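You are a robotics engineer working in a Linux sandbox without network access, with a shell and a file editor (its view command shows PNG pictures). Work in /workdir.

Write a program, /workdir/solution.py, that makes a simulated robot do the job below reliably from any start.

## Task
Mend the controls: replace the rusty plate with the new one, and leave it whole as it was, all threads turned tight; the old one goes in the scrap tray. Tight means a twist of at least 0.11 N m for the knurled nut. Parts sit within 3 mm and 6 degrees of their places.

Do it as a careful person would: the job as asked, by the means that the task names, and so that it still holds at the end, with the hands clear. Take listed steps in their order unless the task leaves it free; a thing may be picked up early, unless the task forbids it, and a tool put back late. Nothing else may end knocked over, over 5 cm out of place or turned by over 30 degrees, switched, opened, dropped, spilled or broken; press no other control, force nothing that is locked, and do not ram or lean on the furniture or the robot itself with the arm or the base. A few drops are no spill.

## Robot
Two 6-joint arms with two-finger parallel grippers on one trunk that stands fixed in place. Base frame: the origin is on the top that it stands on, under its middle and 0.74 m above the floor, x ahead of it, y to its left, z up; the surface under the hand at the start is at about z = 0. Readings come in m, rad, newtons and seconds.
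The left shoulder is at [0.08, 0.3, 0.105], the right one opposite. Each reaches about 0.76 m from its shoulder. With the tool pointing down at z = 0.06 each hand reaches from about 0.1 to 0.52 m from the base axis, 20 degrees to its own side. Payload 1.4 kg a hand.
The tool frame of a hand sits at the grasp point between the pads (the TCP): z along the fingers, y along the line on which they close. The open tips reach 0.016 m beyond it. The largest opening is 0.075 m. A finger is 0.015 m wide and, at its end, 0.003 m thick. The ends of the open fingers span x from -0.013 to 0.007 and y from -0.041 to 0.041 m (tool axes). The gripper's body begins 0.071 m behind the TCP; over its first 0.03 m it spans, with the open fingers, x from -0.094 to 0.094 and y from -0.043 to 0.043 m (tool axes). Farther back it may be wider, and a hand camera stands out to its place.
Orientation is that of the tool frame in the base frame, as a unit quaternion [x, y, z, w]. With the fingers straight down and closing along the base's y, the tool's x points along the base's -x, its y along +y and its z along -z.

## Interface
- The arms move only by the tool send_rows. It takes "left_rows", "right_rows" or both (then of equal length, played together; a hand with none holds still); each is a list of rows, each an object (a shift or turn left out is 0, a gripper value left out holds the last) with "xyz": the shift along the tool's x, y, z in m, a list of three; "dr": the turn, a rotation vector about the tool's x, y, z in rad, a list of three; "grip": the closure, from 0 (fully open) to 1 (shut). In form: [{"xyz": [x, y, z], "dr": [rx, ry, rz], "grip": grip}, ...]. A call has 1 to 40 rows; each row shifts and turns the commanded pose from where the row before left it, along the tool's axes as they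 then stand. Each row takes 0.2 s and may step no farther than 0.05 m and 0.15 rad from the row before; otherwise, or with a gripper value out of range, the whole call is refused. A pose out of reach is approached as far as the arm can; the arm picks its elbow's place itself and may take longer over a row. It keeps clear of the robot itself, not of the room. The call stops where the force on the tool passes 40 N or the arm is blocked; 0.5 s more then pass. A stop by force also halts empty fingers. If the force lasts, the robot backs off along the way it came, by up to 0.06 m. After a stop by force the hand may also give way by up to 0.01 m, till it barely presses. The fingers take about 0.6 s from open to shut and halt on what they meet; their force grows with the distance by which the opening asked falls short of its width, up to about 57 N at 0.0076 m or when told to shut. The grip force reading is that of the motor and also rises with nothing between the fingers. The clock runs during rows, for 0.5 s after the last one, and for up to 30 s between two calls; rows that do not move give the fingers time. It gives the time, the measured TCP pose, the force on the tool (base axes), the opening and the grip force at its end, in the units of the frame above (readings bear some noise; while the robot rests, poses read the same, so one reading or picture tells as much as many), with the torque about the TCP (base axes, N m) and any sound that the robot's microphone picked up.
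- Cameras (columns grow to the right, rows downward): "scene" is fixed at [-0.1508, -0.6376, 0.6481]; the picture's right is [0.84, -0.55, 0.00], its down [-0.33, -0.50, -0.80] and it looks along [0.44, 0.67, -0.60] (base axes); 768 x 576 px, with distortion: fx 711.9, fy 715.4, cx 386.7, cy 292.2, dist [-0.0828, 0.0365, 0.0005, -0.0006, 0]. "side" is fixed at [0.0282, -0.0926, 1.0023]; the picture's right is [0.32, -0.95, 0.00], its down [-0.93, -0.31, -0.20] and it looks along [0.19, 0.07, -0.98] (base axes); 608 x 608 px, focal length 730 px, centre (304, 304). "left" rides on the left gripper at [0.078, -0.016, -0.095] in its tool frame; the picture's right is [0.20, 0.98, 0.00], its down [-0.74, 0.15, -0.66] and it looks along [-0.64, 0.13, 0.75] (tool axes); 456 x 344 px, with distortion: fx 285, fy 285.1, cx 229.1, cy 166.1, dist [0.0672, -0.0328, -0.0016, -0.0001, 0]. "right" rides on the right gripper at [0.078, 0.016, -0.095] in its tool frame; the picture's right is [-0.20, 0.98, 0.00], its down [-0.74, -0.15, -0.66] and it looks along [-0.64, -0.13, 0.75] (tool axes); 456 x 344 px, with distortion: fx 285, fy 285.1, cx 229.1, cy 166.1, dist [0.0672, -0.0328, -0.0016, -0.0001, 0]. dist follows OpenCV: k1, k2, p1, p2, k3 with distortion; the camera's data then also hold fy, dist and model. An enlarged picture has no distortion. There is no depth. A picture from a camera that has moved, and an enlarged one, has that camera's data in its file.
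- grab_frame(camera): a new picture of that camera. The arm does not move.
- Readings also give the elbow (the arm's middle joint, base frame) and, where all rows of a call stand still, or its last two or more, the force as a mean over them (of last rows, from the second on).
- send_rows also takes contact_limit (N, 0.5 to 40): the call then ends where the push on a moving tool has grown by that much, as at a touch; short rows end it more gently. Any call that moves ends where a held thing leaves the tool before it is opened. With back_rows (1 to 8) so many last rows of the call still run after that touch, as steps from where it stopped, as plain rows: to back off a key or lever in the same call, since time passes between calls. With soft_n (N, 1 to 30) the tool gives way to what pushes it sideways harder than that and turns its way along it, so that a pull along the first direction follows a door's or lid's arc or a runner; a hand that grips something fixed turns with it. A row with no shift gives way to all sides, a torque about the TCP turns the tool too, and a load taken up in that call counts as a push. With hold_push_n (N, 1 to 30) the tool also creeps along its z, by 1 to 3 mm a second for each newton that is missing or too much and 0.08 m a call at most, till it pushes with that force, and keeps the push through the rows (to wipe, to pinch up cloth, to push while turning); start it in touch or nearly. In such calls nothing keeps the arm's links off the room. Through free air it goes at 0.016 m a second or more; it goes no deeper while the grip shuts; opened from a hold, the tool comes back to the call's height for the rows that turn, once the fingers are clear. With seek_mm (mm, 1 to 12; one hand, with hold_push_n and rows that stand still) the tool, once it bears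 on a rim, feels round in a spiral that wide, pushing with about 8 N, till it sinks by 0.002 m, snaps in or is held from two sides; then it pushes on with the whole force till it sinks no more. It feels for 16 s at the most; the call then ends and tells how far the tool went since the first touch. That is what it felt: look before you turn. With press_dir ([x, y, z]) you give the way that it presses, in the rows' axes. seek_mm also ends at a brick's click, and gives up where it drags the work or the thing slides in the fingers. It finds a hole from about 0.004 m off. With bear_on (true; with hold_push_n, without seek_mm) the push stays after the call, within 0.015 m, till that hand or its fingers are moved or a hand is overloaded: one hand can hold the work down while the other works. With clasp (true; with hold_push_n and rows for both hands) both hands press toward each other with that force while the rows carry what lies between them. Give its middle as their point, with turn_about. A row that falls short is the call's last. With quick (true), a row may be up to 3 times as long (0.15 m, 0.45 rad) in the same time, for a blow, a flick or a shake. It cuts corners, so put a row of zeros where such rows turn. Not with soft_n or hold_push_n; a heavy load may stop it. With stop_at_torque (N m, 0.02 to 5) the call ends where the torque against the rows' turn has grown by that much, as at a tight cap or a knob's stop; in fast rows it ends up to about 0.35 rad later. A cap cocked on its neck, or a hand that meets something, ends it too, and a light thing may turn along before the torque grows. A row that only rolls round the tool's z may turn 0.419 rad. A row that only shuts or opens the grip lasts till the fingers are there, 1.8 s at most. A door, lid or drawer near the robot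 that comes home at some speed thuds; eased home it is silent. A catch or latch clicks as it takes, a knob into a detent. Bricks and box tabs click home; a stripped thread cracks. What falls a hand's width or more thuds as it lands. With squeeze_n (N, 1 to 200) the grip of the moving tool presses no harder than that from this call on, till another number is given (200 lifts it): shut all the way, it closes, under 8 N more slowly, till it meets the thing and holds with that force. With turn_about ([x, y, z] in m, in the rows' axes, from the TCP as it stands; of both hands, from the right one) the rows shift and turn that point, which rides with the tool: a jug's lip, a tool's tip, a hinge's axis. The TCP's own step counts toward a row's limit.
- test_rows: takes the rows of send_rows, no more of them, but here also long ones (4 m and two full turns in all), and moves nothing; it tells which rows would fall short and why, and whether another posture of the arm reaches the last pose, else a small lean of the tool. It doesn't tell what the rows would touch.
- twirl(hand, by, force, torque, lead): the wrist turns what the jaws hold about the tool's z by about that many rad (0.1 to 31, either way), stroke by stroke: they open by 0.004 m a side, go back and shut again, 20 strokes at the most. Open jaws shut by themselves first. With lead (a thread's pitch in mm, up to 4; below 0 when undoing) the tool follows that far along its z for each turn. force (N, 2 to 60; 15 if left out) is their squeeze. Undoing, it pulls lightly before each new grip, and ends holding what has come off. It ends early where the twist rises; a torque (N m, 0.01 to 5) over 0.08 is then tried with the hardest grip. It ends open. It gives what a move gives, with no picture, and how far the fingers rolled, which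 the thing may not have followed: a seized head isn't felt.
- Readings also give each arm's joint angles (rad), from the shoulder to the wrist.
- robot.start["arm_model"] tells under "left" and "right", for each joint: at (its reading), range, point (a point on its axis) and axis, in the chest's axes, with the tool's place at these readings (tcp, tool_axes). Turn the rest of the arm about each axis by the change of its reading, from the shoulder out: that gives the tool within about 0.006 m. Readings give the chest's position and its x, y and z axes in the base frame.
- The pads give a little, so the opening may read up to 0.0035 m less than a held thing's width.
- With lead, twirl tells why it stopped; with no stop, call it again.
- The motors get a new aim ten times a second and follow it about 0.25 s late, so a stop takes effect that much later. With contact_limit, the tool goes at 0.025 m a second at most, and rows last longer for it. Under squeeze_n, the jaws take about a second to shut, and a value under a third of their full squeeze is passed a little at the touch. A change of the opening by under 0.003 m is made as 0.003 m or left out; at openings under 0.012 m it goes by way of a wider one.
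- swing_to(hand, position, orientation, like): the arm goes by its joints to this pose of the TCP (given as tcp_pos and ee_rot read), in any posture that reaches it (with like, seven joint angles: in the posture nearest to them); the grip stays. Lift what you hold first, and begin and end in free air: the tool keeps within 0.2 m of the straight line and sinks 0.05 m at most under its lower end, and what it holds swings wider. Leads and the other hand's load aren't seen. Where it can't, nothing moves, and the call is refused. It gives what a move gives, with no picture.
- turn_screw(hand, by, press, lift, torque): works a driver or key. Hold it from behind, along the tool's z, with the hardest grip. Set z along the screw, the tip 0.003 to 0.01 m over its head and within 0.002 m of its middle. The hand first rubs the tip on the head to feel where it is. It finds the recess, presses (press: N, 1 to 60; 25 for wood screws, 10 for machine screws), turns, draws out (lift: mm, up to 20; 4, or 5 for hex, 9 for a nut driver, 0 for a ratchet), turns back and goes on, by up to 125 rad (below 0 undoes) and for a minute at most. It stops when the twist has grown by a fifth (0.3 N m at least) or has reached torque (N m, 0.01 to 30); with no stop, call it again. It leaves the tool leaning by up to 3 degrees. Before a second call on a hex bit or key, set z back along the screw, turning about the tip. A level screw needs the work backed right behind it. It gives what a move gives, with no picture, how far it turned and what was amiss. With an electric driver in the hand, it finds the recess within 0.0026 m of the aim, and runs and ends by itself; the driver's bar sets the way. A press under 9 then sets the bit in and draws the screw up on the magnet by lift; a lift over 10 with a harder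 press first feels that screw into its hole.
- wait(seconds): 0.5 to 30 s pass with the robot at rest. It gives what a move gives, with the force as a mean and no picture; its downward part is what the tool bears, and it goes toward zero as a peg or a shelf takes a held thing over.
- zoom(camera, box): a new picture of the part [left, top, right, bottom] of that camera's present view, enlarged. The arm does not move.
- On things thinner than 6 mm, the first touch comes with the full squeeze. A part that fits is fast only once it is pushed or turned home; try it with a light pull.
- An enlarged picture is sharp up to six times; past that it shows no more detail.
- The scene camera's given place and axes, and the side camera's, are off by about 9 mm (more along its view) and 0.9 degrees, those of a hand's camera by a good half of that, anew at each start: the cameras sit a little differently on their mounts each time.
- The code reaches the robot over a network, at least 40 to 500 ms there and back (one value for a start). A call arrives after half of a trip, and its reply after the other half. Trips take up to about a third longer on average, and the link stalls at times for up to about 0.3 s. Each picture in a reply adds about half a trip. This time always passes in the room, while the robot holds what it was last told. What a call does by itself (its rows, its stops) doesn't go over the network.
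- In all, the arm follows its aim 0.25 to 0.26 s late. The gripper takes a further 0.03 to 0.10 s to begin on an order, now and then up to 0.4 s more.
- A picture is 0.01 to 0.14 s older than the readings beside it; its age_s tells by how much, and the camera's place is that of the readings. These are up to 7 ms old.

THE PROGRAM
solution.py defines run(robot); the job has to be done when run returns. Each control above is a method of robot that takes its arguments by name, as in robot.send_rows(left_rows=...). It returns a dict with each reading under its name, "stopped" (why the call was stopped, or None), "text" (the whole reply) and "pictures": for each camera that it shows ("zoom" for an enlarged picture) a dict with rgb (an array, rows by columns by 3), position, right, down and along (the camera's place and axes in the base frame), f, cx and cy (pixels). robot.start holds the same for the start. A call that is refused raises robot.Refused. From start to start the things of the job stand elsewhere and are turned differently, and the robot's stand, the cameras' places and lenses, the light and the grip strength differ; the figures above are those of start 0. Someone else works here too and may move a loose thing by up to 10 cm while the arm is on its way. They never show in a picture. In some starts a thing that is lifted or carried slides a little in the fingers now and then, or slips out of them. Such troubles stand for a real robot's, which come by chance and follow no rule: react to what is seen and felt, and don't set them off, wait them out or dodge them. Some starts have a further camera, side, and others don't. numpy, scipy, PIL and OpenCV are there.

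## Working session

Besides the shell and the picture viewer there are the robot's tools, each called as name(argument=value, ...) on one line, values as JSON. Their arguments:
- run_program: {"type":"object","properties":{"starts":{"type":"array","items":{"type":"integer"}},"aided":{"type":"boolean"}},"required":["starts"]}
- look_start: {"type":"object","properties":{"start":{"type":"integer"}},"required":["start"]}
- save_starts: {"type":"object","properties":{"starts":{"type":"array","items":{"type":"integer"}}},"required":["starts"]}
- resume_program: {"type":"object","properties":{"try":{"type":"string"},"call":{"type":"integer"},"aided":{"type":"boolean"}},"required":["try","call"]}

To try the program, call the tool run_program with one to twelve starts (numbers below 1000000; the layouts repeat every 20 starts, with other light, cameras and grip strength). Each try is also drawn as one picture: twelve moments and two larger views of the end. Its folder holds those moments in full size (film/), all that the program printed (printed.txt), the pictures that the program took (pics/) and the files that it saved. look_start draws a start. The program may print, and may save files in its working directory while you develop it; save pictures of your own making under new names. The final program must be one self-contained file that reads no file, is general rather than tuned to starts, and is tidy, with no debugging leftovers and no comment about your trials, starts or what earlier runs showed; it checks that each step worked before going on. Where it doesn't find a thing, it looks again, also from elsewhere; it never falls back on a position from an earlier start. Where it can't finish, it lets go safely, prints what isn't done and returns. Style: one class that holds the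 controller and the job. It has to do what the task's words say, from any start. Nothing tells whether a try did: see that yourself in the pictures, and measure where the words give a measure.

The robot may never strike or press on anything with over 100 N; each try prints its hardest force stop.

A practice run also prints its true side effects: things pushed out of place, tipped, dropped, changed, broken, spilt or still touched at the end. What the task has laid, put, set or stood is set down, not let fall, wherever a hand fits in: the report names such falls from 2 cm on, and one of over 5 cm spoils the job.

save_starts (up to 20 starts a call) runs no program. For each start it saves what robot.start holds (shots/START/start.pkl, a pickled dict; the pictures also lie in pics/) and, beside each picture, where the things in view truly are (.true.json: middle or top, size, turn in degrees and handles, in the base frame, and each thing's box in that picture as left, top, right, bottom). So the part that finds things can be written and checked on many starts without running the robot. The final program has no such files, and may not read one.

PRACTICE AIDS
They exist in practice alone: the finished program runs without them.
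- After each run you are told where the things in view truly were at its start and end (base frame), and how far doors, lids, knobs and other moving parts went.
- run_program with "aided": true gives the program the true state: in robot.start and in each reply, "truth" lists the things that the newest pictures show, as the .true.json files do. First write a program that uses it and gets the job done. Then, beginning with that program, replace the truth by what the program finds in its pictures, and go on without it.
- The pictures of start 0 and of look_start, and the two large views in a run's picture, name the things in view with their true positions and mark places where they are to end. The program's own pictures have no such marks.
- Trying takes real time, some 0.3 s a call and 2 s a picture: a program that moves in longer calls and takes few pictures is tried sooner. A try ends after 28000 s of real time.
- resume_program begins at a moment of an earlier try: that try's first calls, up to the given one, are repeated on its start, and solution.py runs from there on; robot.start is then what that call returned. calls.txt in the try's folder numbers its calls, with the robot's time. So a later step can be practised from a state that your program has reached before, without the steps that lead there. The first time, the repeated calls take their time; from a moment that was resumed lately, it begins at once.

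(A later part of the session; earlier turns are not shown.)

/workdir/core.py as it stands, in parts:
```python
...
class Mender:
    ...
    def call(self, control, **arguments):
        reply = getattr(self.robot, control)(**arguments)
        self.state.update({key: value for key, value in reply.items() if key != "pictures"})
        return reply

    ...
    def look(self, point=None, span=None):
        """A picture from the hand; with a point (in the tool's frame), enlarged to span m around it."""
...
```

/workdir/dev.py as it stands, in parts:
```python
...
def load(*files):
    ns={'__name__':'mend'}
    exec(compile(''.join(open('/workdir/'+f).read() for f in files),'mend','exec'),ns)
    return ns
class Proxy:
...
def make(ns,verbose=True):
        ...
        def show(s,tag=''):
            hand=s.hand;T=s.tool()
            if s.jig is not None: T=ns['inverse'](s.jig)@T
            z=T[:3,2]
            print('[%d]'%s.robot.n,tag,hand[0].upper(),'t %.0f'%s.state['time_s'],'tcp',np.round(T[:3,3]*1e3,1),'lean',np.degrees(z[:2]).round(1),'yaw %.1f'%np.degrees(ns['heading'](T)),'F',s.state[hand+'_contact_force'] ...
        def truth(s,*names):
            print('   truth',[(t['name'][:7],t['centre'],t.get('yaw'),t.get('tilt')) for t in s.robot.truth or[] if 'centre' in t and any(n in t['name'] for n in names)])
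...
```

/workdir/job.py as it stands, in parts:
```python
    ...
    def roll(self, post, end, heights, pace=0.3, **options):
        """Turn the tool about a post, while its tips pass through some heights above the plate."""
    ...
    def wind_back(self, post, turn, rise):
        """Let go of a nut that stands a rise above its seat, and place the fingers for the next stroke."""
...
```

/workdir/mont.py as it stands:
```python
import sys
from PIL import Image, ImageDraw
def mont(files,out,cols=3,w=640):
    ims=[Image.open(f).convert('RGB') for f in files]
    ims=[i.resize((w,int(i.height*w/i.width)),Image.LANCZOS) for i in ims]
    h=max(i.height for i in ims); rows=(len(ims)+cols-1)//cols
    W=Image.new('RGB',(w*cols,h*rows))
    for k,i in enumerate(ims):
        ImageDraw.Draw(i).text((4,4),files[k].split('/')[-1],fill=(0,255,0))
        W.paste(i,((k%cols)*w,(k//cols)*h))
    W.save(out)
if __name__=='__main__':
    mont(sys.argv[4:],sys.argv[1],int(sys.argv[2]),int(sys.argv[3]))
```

```bash
cd /workdir; grep -v "^\[[0-9]*\] back" runs/020_start5/printed.txt | cut -c1-230;  python3 mont.py v/a.png 4 480 runs/020_start5/ov/*{seated,knob,held}.jpg
```

```text
resumed 638.6 638.9
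   down 0.063 [0. 0.] [-0.85  0.01 59.81]
   down 0.051000000000000004 [0. 0.] [-0.8  -0.53 50.35]
   circled [ 0.04 -0.13 48.78]
True True
[359] started L t 664 tcp [ 1.7 47.3 63.3] lean [0.8 0. ] yaw -156.1 F [2.8, -3.1, 3.0] Tz 0.04 w 14.7 29.4
[361] settled L t 669 tcp [-0.3 47.8 64.5] lean [0.1 0.2] yaw 61.4 F [0.3, -0.9, 1.6] Tz 0.04 w 25.5 0.0
[362] rolled L t 673 tcp [ 0.7 47.3 64.2] lean [ 0.  -0.7] yaw -155.4 F [2.3, -2.6, 2.0] Tz 0.1 w 14.7 36.1
[363] settled L t 677 tcp [ 1.4 48.9 63.1] lean [-0.4  0.1] yaw 61.4 F [1.4, -0.1, -0.3] Tz -0.05 w 25.8 0.0
[364] rolled L t 681 tcp [-0.7 46.6 61.7] lean [-0.7 -0.2] yaw -155.1 F [2.3, -2.0, 1.6] Tz 0.09 w 14.7 36.4
[365] settled L t 685 tcp [ 0.9 49.  63. ] lean [-0.4  0.1] yaw 61.1 F [3.7, -1.4, 0.0] Tz -0.06 w 25.8 0.1
[366] rolled L t 689 tcp [-1.2 46.3 62.5] lean [-0.5 -0.4] yaw -155.4 F [1.6, -2.1, 1.4] Tz 0.09 w 15.0 37.0
[367] settled L t 693 tcp [ 0.3 48.8 62.4] lean [-0.  -0.1] yaw 61.3 F [4.6, -3.1, 0.8] Tz -0.09 w 25.8 0.1
[368] rolled L t 697 tcp [-1.2 46.2 61.9] lean [-0.5 -0.6] yaw -155.7 F [3.1, -3.3, 0.0] Tz 0.09 w 14.7 33.2
[370] settled L t 702 tcp [ 1.1 49.4 61.7] lean [ 0.1 -0.1] yaw 61.9 F [5.0, -2.5, 0.1] Tz -0.09 w 25.8 0.1
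[371] rolled L t 706 tcp [-1.9 45.4 61.2] lean [-0.5 -0.3] yaw -155.3 F [3.4, -3.5, 2.6] Tz 0.07 w 14.7 36.1
[372] settled L t 710 tcp [ 1.2 46.4 61.6] lean [ 0.1 -0.1] yaw 61.5 F [3.3, -2.4, 2.1] Tz -0.05 w 25.5 0.0
[373] rolled L t 714 tcp [ 1.2 47.3 61.4] lean [-0.3 -0.4] yaw -155.0 F [4.2, -4.0, 2.4] Tz 0.06 w 14.7 36.7
[374] settled L t 718 tcp [ 0.5 46.6 61.3] lean [-0.  0.] yaw 61.5 F [1.5, -1.0, 0.0] Tz -0.05 w 25.8 0.0
[375] rolled L t 722 tcp [ 1.3 47.2 61. ] lean [-0.  0.] yaw -155.1 F [0.7, -0.3, -0.1] Tz 0.09 w 15.0 37.4
[376] settled L t 726 tcp [ 0.7 47.2 59.9] lean [-0.   0.3] yaw 61.7 F [1.4, -1.4, 1.4] Tz -0.07 w 25.8 0.0
[377] rolled L t 730 tcp [-0.3 46.2 60.2] lean [-0.2 -0.1] yaw -155.3 F [4.9, -4.0, 2.0] Tz 0.08 w 14.7 37.1
[379] settled L t 735 tcp [-0.4 47.5 59.8] lean [0.1 0.1] yaw 61.4 F [1.5, -0.4, 1.4] Tz -0.04 w 25.8 0.1
[380] rolled L t 739 tcp [ 0.2 47.  59.8] lean [-0.2 -0.7] yaw -155.1 F [3.2, -3.4, 3.1] Tz 0.11 w 14.7 36.7
[381] settled L t 743 tcp [ 1.1 48.5 60.7] lean [-0.2  0.1] yaw 61.8 F [3.5, -2.5, 1.8] Tz -0.04 w 25.5 0.1
[382] rolled L t 747 tcp [ 2.7 48.  60.2] lean [ 0.3 -0.4] yaw -153.5 F [0.6, -0.1, 0.6] Tz 0.31 w 15.0 34.1
[383] settled L t 751 tcp [ 0.6 48.5 60.8] lean [-0.2  0.1] yaw 61.8 F [-2.5, 0.1, -0.9] Tz -0.03 w 25.8 0.1
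   [384] STOPPED send_rows: stopped in row 3 (left hand): the torque grew by the amount asked; the commanded pose is now the measured one
   [384] send_rows says: stopped in row 3 (left hand): the torque grew by the amount asked; the commanded pose is now the measured one
[384] tightened L t 753 tcp [ 0.7 47.3 60.9] lean [ 0.1 -0.1] yaw 60.2 F [4.1, -2.4, 1.4] Tz -0.24 w 14.4 55.6
[385] opened L t 754 tcp [ 1.  47.4 60.9] lean [-0.1 -0.2] yaw 60.6 F [0.5, -0.8, 0.7] Tz -0.08 w 26.4 0.2
   truth [('new pla', [0.282, 0.03, 0.043], -89.0, 0), ('knurled', [0.282, 0.078, 0.047], -12.0, 0), ('knurled', [0.203, 0.03, 0.003], 11.0, 0), ('knurled', [0.203, -0.02, 0.003], 38.0, 0), ('control', [0.282, 0.03, 0.032], -90.0,
CHECKPOINT screwed0 call 389 t 759.6 real 235
   [392] fit nut share 0.95 n 77 sigma [0.3  0.3  0.68] at [-77.57  -0.26   0.7 ]
   [395] fit nut share 0.92 n 97 sigma [0.28 0.29 0.5 ] at [-78.36   0.67   1.04]
[396] taking L t 768 tcp [-77.8  -0.6  17. ] lean [0.2 0.1] yaw -65.5 F [2.5, -1.9, 1.6] Tz 0.02 w 30.3 0.0
   [399] fit held share 1.00 n 69 sigma [0.57 0.22 0.77] at [-77.72   1.62  20.92]
   grip [-0.31 -0.06  0.22  0.01 -0.81  0.  ] [ 1.47 -0.05 15.6 ]
   [402] fit held share 1.00 n 68 sigma [0.57 0.23 0.78] at [-2.74 -1.34 71.36]
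   grip [-0.09 -0.03  0.15  0.   -0.45 -0.  ] [ 1.56 -0.09 15.46]
   down 0.063 [0. 0.] [ 0.49 -0.97 58.74]
   down 0.051000000000000004 [0. 0.] [-0.34  0.11 49.89]
   circled [-1.12  0.23 49.28]
True True
[416] started L t 800 tcp [-0.5 -1.1 64.2] lean [ 0.1 -0.5] yaw -161.6 F [2.5, -3.1, 2.3] Tz 0.07 w 14.7 33.4
[418] settled L t 805 tcp [ 0.1  0.1 65.1] lean [ 0.3 -0.1] yaw 56.1 F [0.2, -0.2, 0.1] Tz -0.04 w 25.5 0.0
[419] rolled L t 809 tcp [-1.  -1.4 64.8] lean [-0.1 -0.5] yaw -160.7 F [3.7, -4.4, 3.5] Tz 0.06 w 14.7 37.4
[420] settled L t 813 tcp [ 1.5  0.1 63.9] lean [-0.3  0.1] yaw 55.8 F [-2.0, 1.2, -1.2] Tz -0.06 w 25.8 0.1
[421] rolled L t 818 tcp [-1.1 -1.7 63.6] lean [-0.5 -0.5] yaw -161.2 F [-1.8, 2.1, 0.0] Tz 0.09 w 14.7 36.7
[422] settled L t 821 tcp [ 1.3  0.3 62.1] lean [-0.5  0.2] yaw 55.7 F [-0.1, -0.3, -1.3] Tz -0.06 w 25.8 0.1
[423] rolled L t 826 tcp [-1.1 -1.3 61.8] lean [-0.4 -0.9] yaw -160.8 F [3.1, -3.0, 2.0] Tz 0.07 w 15.0 36.7
[424] settled L t 829 tcp [-0.1 -0.7 62.7] lean [-0.4  0.4] yaw 55.7 F [-2.6, 1.2, -0.6] Tz -0.06 w 25.8 0.2
[425] rolled L t 834 tcp [-0.5 -1.1 62.4] lean [-0.4 -0.2] yaw -160.7 F [1.9, -3.8, 0.6] Tz 0.08 w 14.7 36.5
[426] settled L t 837 tcp [ 1.2 -0.  61.7] lean [-0.4  0.4] yaw 55.8 F [1.6, -2.2, 0.3] Tz -0.05 w 25.8 0.0
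[427] rolled L t 842 tcp [-0.8 -1.4 61.4] lean [-0.6 -0.4] yaw -160.9 F [3.3, -5.1, 2.3] Tz 0.07 w 14.7 33.4
[428] settled L t 845 tcp [ 1.3  0.8 61.1] lean [-0.3  0.1] yaw 55.8 F [4.1, -4.1, 1.4] Tz -0.08 w 25.5 0.1
[429] rolled L t 849 tcp [-0.8 -1.  60.4] lean [-1.  -0.1] yaw -160.8 F [-1.1, 0.6, -0.4] Tz 0.07 w 14.7 37.3
[430] settled L t 853 tcp [-0.6 -0.1 60.5] lean [-0.4  0.5] yaw 55.5 F [5.3, -3.6, 1.5] Tz -0.08 w 25.8 0.0
[431] rolled L t 858 tcp [-0.5 -1.1 60.6] lean [-0.7 -0.4] yaw -160.9 F [1.9, -3.6, 1.6] Tz 0.1 w 15.0 36.1
[432] settled L t 861 tcp [ 0.7  0.8 60.3] lean [-0.4  0.4] yaw 55.7 F [4.6, -5.6, 1.1] Tz -0.06 w 25.8 0.1
[433] rolled L t 865 tcp [-1.  -1.4 60.2] lean [-0.6 -0.5] yaw -160.9 F [3.5, -6.3, 2.2] Tz 0.09 w 15.0 33.9
[435] settled L t 870 tcp [-0.2  2.  60.2] lean [-0.3  0.1] yaw 56.1 F [1.2, -1.0, -0.1] Tz 0.04 w 25.8 0.1
[436] rolled L t 874 tcp [-1.8 -1.5 60.1] lean [-0.4 -0.7] yaw -161.1 F [-0.3, -1.5, 0.2] Tz 0.1 w 14.7 36.3
[439] settled L t 880 tcp [-0.7  0.7 61.1] lean [-0.1 -0.3] yaw 56.4 F [-0.8, 1.3, 0.0] Tz 0.0 w 25.5 0.1
[440] rolled L t 884 tcp [ 1.  -0.6 61. ] lean [ 0.3 -0.3] yaw -159.7 F [1.5, -0.6, -0.1] Tz 0.25 w 15.0 34.5
[441] settled L t 888 tcp [-0.1 -1.6 60.6] lean [-0.2 -0.4] yaw 55.3 F [2.5, -2.8, 1.1] Tz -0.06 w 25.8 0.0
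   [442] STOPPED send_rows: stopped in row 3 (left hand): the torque grew by the amount asked; the commanded pose is now the measured one
   [442] send_rows says: stopped in row 3 (left hand): the torque grew by the amount asked; the commanded pose is now the measured one
[442] tightened L t 890 tcp [-0.4 -1.9 60.8] lean [ 0.  -0.4] yaw 54.1 F [2.9, -1.0, 1.1] Tz -0.12 w 14.7 55.7
[443] opened L t 891 tcp [ 0.1 -1.7 60.7] lean [-0.1 -0.4] yaw 54.6 F [1.2, -1.1, 0.5] Tz -0.04 w 25.5 0.0
   truth [('new pla', [0.282, 0.03, 0.043], -89.0, 0), ('knurled', [0.282, 0.078, 0.047], -12.0, 0), ('knurled', [0.282, 0.03, 0.047], -14.0, 0), ('knurled', [0.203, -0.02, 0.003], 38.0, 0), ('control', [0.282, 0.03, 0.032], -90.0
CHECKPOINT screwed1 call 447 t 896.9 real 412
   [451] fit nut share 0.93 n 75 sigma [0.27 0.34 0.62] at [-80.6  -48.71   0.32]
   [454] fit nut share 0.91 n 96 sigma [0.29 0.35 0.52] at [-81.17 -48.76   0.7 ]
[454] taking R t 911 tcp [-81.7 -48.4  16.9] lean [-0.1 -0. ] yaw 61.9 F [0.2, 0.7, 1.1] Tz 0.01 w 30.3 0.1
   [457] fit held share 1.00 n 68 sigma [0.69 0.24 0.85] at [-81.81 -49.79  20.87]
   grip [ 0.03 -0.01  0.36 -0.   -1.02 -0.  ] [ 0.42 -0.01 15.63]
   [460] fit held share 1.00 n 69 sigma [0.66 0.23 0.83] at [ -3.08 -46.15  74.27]
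   grip [-0.05  0.01  0.08 -0.   -0.47 -0.  ] [ 0.47 -0.   15.55]
   down 0.063 [0. 0.] [ 0.32 -0.04 58.47]
   down 0.051000000000000004 [0. 0.] [ 0.13 -0.24 49.15]
True True
[470] started R t 932 tcp [  0.1 -46.5  64.5] lean [0.2 0.8] yaw -57.7 F [2.1, 1.7, 2.8] Tz 0.1 w 14.7 33.5
[471] settled R t 936 tcp [ -0.4 -48.   63.1] lean [0.  0.2] yaw 158.8 F [2.2, 4.2, 1.3] Tz -0.03 w 25.8 0.1
[472] rolled R t 940 tcp [  0.3 -45.8  62.5] lean [0.  1.2] yaw -57.6 F [2.6, 3.5, 2.0] Tz 0.02 w 15.0 36.9
[473] settled R t 944 tcp [  0.8 -49.1  62. ] lean [-0.1  0.3] yaw 159.1 F [2.4, 5.7, 0.2] Tz -0.03 w 25.8 0.0
[474] rolled R t 948 tcp [ -0.3 -45.6  61.2] lean [0.3 1. ] yaw -57.3 F [4.4, 5.0, 1.5] Tz 0.11 w 15.0 35.6
[475] settled R t 952 tcp [  0.9 -48.9  62. ] lean [0.  0.2] yaw 158.8 F [2.3, 3.5, 0.2] Tz -0.08 w 25.8 0.1
[476] rolled R t 956 tcp [ -0.3 -45.2  61.3] lean [-0.3  0.6] yaw -57.7 F [1.8, 2.2, 0.2] Tz 0.09 w 14.7 34.5
[477] settled R t 960 tcp [  1.8 -48.3  61.4] lean [0.1 0.4] yaw 158.9 F [2.7, 3.7, 1.5] Tz -0.04 w 25.8 0.0
[478] rolled R t 964 tcp [ -0.3 -45.3  61.1] lean [-0.   0.7] yaw -57.4 F [2.4, 4.7, 2.3] Tz 0.07 w 14.7 35.8
[479] settled R t 967 tcp [  1.1 -48.1  61.5] lean [0.  0.3] yaw 158.5 F [1.7, 3.6, 1.9] Tz -0.05 w 25.8 0.0
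[480] rolled R t 972 tcp [ -0.3 -45.8  60.6] lean [-0.2  0.8] yaw -57.6 F [-3.1, -2.4, -0.2] Tz 0.08 w 14.7 34.9
[481] settled R t 976 tcp [ -0.4 -48.2  61.2] lean [-0.1  0.2] yaw 158.4 F [2.0, 3.1, 1.5] Tz -0.07 w 25.8 0.6
[482] rolled R t 980 tcp [  0.2 -46.5  61.1] lean [0.2 0.8] yaw -57.6 F [1.7, 4.0, 0.7] Tz 0.08 w 14.7 33.4
[483] settled R t 984 tcp [  0.6 -49.6  61.4] lean [0.3 0.4] yaw 158.7 F [2.0, 5.0, 0.9] Tz -0.09 w 25.8 0.3
[484] rolled R t 988 tcp [ -0.4 -45.1  60.9] lean [0.  0.8] yaw -57.9 F [2.7, 3.2, 2.0] Tz 0.07 w 15.0 36.0
[485] settled R t 992 tcp [  1.  -48.4  61.3] lean [0.3 0.6] yaw 158.7 F [3.0, 5.0, 1.4] Tz -0.04 w 25.8 0.1
[486] rolled R t 996 tcp [ -0.7 -45.   61.2] lean [0.3 1.3] yaw -57.7 F [2.6, 4.2, 3.0] Tz 0.07 w 14.7 36.0
[489] settled R t 1002 tcp [ -1.  -48.5  61.2] lean [-0.1 -0.1] yaw 159.6 F [1.3, -0.9, 1.1] Tz 0.08 w 25.8 0.0
[490] rolled R t 1006 tcp [ -0.5 -45.9  60.8] lean [-0.2 -0.3] yaw -57.3 F [1.7, 1.6, 1.6] Tz 0.1 w 14.4 36.0
[493] settled R t 1012 tcp [  0.9 -46.6  60.9] lean [0.2 0. ] yaw 159.6 F [1.4, -0.1, 1.3] Tz 0.01 w 25.5 0.1
[494] rolled R t 1016 tcp [ -1.9 -44.9  60.8] lean [-0.2  0.6] yaw -56.3 F [2.4, 3.0, 1.2] Tz 0.25 w 14.7 33.4
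[500] settled R t 1025 tcp [ -1.6 -48.2  60.8] lean [-0.6 -0.4] yaw 159.5 F [-1.8, -2.6, 0.3] Tz -0.01 w 25.5 0.0
   [501] STOPPED send_rows: stopped in row 3 (right hand): the torque grew by the amount asked; the commanded pose is now the measured one
   [501] send_rows says: stopped in row 3 (right hand): the torque grew by the amount asked; the commanded pose is now the measured one
[501] tightened R t 1026 tcp [ -0.4 -45.8  61.1] lean [-0.5 -0.3] yaw 157.1 F [0.7, 2.4, 1.7] Tz -0.1 w 14.4 55.5
[502] opened R t 1028 tcp [ -0.8 -48.6  61.2] lean [-0.7 -0.9] yaw 157.2 F [1.8, 4.6, 0.8] Tz -0.05 w 26.4 0.0
   truth [('new pla', [0.282, 0.03, 0.043], -90.0, 0), ('knurled', [0.282, 0.078, 0.047], -12.0, 0), ('knurled', [0.282, 0.03, 0.047], -14.0, 0), ('knurled', [0.282, -0.018, 0.047], -38.0, 0), ('control', [0.282, 0.03, 0.032], -90
CHECKPOINT screwed2 call 506 t 1033.6 real 547
   [509] fit knob share 0.94 n 100 sigma [0.29 0.19 0.71] at [ 77.3  -45.59   0.42]
   [512] fit knob share 0.77 n 109 sigma [0.29 0.19 0.54] at [ 77.63 -46.63   0.09]
[515] taking R t 1045 tcp [ 78.1 -45.5  18.1] lean [0.1 0.1] yaw 42.3 F [4.3, 3.5, 0.5] Tz 0.03 w 38.4 0.2
   [518] fit held share 0.87 n 75 sigma [0.28 0.17 0.47] at [ 78.11 -46.72  20.82]
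   grip [ 0.84 -0.05 -0.34 -0.   -0.07 -0.  ] [ 0.47 -0.05 17.78]
   [520] fit jig share 0.82 n 217 sigma [0.09 0.11 0.18] at [-0.85  1.3   0.68]
   [521] fit held share 0.91 n 79 sigma [0.26 0.17 0.42] at [  1.58 -50.    70.54]
   grip [ 0.05  0.02 -0.09 -0.02  0.25  0.  ] [ 0.42 -0.04 17.86]
   truth [('dome kn', [0.362, 0.079, 0.009], -81.0, 0), ('dome kn', [0.358, 0.028, 0.009], -81.0, 0), ('dome kn', [0.283, -0.018, 0.078], -89.0, 0)]
CHECKPOINT knob_above call 523 t 1053.5 real 560
   down 0.063 [0. 0.] [-0.92  0.32 61.82]
   circled [-0.04 -0.39 56.63]
True
[530] in R t 1068 tcp [  0.1 -48.1  74.5] lean [0.3 0.1] yaw 50.6 F [-2.0, -2.7, -0.3] Tz -0.04 w 17.7 43.8
[531] 56 R t 1070 tcp [ -0.3 -48.5  73.2] lean [0.4 0. ] yaw 50.6 F [-2.3, -4.1, -0.9] Tz 0.07 w 17.7 43.2
[ -0.43 -48.85  55.34]
[532] 52 R t 1071 tcp [  0.3 -48.8  70.6] lean [0.4 0.2] yaw 50.5 F [-4.3, -4.1, -0.6] Tz 0.01 w 17.7 43.1
[  0.18 -49.12  52.74]
[533] 48 R t 1072 tcp [  0.3 -47.8  70.3] lean [0.4 0.2] yaw 50.6 F [1.5, 0.5, 3.8] Tz 0.02 w 17.7 43.4
[  0.19 -48.14  52.41]
[534] 44 R t 1074 tcp [ -0.2 -47.6  69.9] lean [0.6 0.5] yaw 50.6 F [2.4, 2.7, 6.9] Tz 0.03 w 17.7 43.7
[ -0.24 -47.83  52.06]
[535] 40 R t 1075 tcp [  0.1 -47.9  69.7] lean [0.6 0.5] yaw 50.6 F [1.8, 3.4, 7.8] Tz -0.02 w 17.7 43.2
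[  0.06 -48.05  51.87]
   [536] send_rows says: heard: snap
[536] 36 R t 1077 tcp [  0.2 -48.2  68.7] lean [0.9 0.5] yaw 50.6 F [3.1, 3.7, 13.1] Tz -0.02 w 17.7 43.4
[  0.25 -48.35  50.87]
   truth [('dome kn', [0.362, 0.079, 0.009], -81.0, 0), ('dome kn', [0.358, 0.028, 0.009], -81.0, 0), ('dome kn', [0.282, -0.018, 0.062], -89.0, 1), ('control', [0.282, 0.03, 0.032], -90.0, 0)]
```

View /workdir/v/a.png

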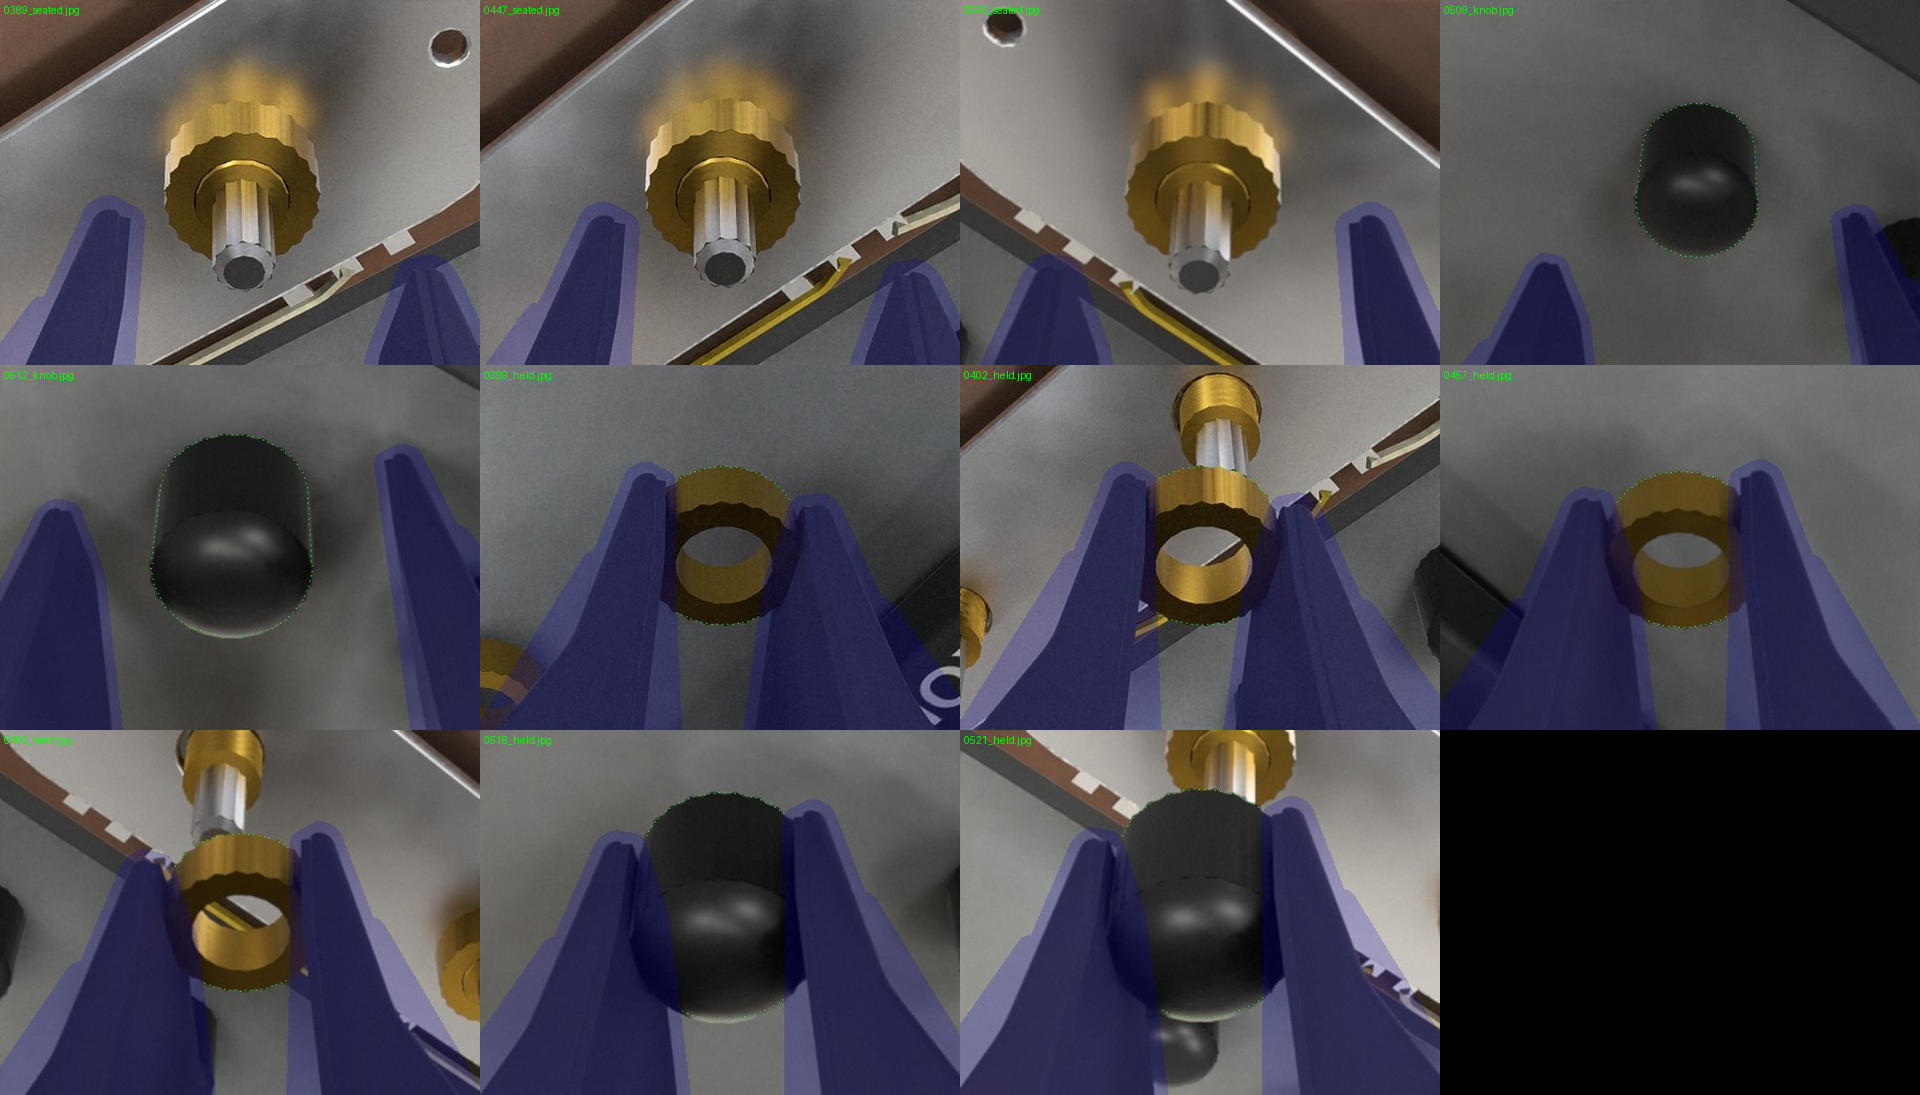

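```bash
cd /workdir && cat > solution.py <<'E'
import sys; sys.path.insert(0,'/workdir')
import dev
ns=dev.load('geo.py','core.py','job.py');globals().update({k:v for k,v in ns.items() if not k.startswith('__')})
def run(robot):
    m=dev.make(ns)(robot,'020_start5/ck_screwed2.pkl')
    m.note=lambda *a:None
    p=2
    for force,pace,ang in ((20,.3,2),(30,.3,2),(40,.3,2),(40,.05,.6),(50,.3,2),(50,.05,.6),(60,.05,.6),(60,.3,2),(200,.3,2),(200,.3,3)):
        h=m.wind_back(p,1.0,0);m.show('ready')
        m.roll(p,1.0-ang,[h,h],pace=pace,opening=0,squeeze_n=force);m.show('F %d pace %.2f'%(force,pace))
        m.call('wait',seconds=1);m.show('   waited');m.look();m.truth('knurl','jig')
E
```

```text
(no output)
```

resume_program(try="020_start5", call=506, aided=true)

```text
start 5: the program crashed; ended at 1044 s after 5 calls; force stops 0; side effects: cp plate is still touched; cp nut2 is still touched; picture: runs/021_start5/film.png
truly, at the start (base frame, m): new plate middle [0.337, 0.251, 0.02], turned -108.0 degrees; knurled nut middle [0.282, 0.078, 0.047], turned -90.0 degrees; dome knob middle [0.282, 0.078, 0.062], turned -90.0 degrees; knurled nut middle [0.282, 0.03, 0.047], turned -90.0 degrees; dome knob middle [0.282, 0.03, 0.062], turned -90.0 degrees; knurled nut middle [0.282, -0.018, 0.047], turned -90.0 degrees; dome knob middle [0.282, -0.018, 0.062], turned -90.0 degrees; rusty plate middle [0.282, 0.03, 0.043], turned -90.0 degrees; scrap tray top [0.255, -0.243, 0.004], turned -75.0 degrees; control parts board middle [0.291, 0.265, 0.01], turned -108.0 degrees; scrap tray middle [0.255, -0.243, 0.014], turned -75.0 degrees; yellow patch lead middle [0.403, -0.516, 0.003]; blue patch lead middle [0.321, -0.516, 0.003]; red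 patch lead middle [0.239, -0.517, 0.003]; control jig middle [0.282, 0.03, 0.032], turned -90.0 degrees; control leaflet middle [0.565, 0.017, 0.133], turned -95.0 degrees
truly, at the end (base frame, m): new plate middle [0.282, 0.03, 0.043], turned -90.0 degrees; knurled nut middle [0.282, 0.078, 0.047], turned -12.0 degrees; dome knob middle [0.362, 0.079, 0.009], turned -81.0 degrees; knurled nut middle [0.282, 0.03, 0.047], turned -14.0 degrees; dome knob middle [0.358, 0.028, 0.009], turned -81.0 degrees; knurled nut middle [0.282, -0.018, 0.047], turned -38.0 degrees; dome knob middle [0.36, -0.015, 0.009], turned -97.0 degrees; rusty plate middle [0.254, -0.226, 0.005], turned -75.0 degrees; scrap tray top [0.263, -0.241, 0.004], turned -75.0 degrees; control jig middle [0.282, 0.03, 0.032], turned -90.0 degrees; control parts board middle [0.291, 0.265, 0.01], turned -108.0 degrees; scrap tray middle [0.263, -0.241, 0.014], turned -75.0 degrees; control leaflet middle [0.565, 0.017, 0.133], turned -95.0 degrees; carton middle [0.117, 0.66, 0.011], turned 0.0 degrees; shipping box right side middle [0.165, 0.769, 0.002], turned to 0.0 degrees (shut 90.0, open 0.0)
truly, parts that move: shipping box right back ear turns from 90 (shut) to 0 (open) degrees: 0 at the start, 0 to 0 on the way, 0 at the end; shipping box right side turns from 90 (shut) to 0 (open) degrees: 0 at the start, 0 to 0 on the way, 0 at the end
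resumed 1033.6 1034.4
[508] ready R t 1038 tcp [ -1.4 -47.5  60.6] lean [ 0.1 -0.2] yaw 108.3 F [1.4, 1.3, 1.3] Tz 0.05 w 26.4 0.1
   [509] STOPPED send_rows: stopped in row 8 (right hand): the held thing left the tool; the commanded pose is now the measured one
   [509] send_rows says: stopped in row 8 (right hand): the held thing left the tool; the commanded pose is now the measured one
[509] F 20 pace 0.30 R t 1042 tcp [ 13.7 -47.5  60.6] lean [ 3.3 -0.2] yaw -6.3 F [1.1, -0.6, -0.4] Tz -0.02 w 0.0 33.3
[510]    waited R t 1044 tcp [ 13.7 -47.5  60.6] lean [ 3.3 -0.2] yaw -6.3 F [0.0, 0.4, 0.1] Tz 0.01 w 0.0 33.4
Traceback (most recent call last):
  File "solution.py", line 11, in run
    m.call('wait',seconds=1);m.show('   waited');m.look();m.truth('knurl','jig')
                                                 ~~~~~~^^
  File "/workdir/dev.py", line 39, in look
    pickle.dump(dict(pic=p,st=s.snap(),truth=s.robot.truth,chest=s.robot.start['chest position']),open('lk/%04d.pkl'%s.robot.n,'wb'));return v
    ~~~~~~~~~~~^^^^^^^^^^^^^^^^^^^^^^^^^^^^^^^^^^^^^^^^^^^^^^^^^^^^^^^^^^^^^^^^^^^^^^^^^^^^^^^^^^^^^^^^^^^^^^^^^^^^^^^^^^^^^^^^^^^^^^
AttributeError: Can't get local object 'run.<locals>.<lambda>'
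```

```bash
cd /workdir; cut -c1-260 runs/021_start5/printed.txt | sed "s/('knurled', \[0.282, 0.078.*, ('knurled', \[0.28., -0.01/.../"
```

```text
resumed 1033.6 1034.4
[508] ready R t 1038 tcp [ -1.4 -47.5  60.6] lean [ 0.1 -0.2] yaw 108.3 F [1.4, 1.3, 1.3] Tz 0.05 w 26.4 0.1
   [509] STOPPED send_rows: stopped in row 8 (right hand): the held thing left the tool; the commanded pose is now the measured one
   [509] send_rows says: stopped in row 8 (right hand): the held thing left the tool; the commanded pose is now the measured one
[509] F 20 pace 0.30 R t 1042 tcp [ 13.7 -47.5  60.6] lean [ 3.3 -0.2] yaw -6.3 F [1.1, -0.6, -0.4] Tz -0.02 w 0.0 33.3
[510]    waited R t 1044 tcp [ 13.7 -47.5  60.6] lean [ 3.3 -0.2] yaw -6.3 F [0.0, 0.4, 0.1] Tz 0.01 w 0.0 33.4
Traceback (most recent call last):
  File "solution.py", line 11, in run
    m.call('wait',seconds=1);m.show('   waited');m.look();m.truth('knurl','jig')
                                                 ~~~~~~^^
  File "/workdir/dev.py", line 39, in look
    pickle.dump(dict(pic=p,st=s.snap(),truth=s.robot.truth,chest=s.robot.start['chest position']),open('lk/%04d.pkl'%s.robot.n,'wb'));return v
    ~~~~~~~~~~~^^^^^^^^^^^^^^^^^^^^^^^^^^^^^^^^^^^^^^^^^^^^^^^^^^^^^^^^^^^^^^^^^^^^^^^^^^^^^^^^^^^^^^^^^^^^^^^^^^^^^^^^^^^^^^^^^^^^^^
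AttributeError: Can't get local object 'run.<locals>.<lambda>'
```

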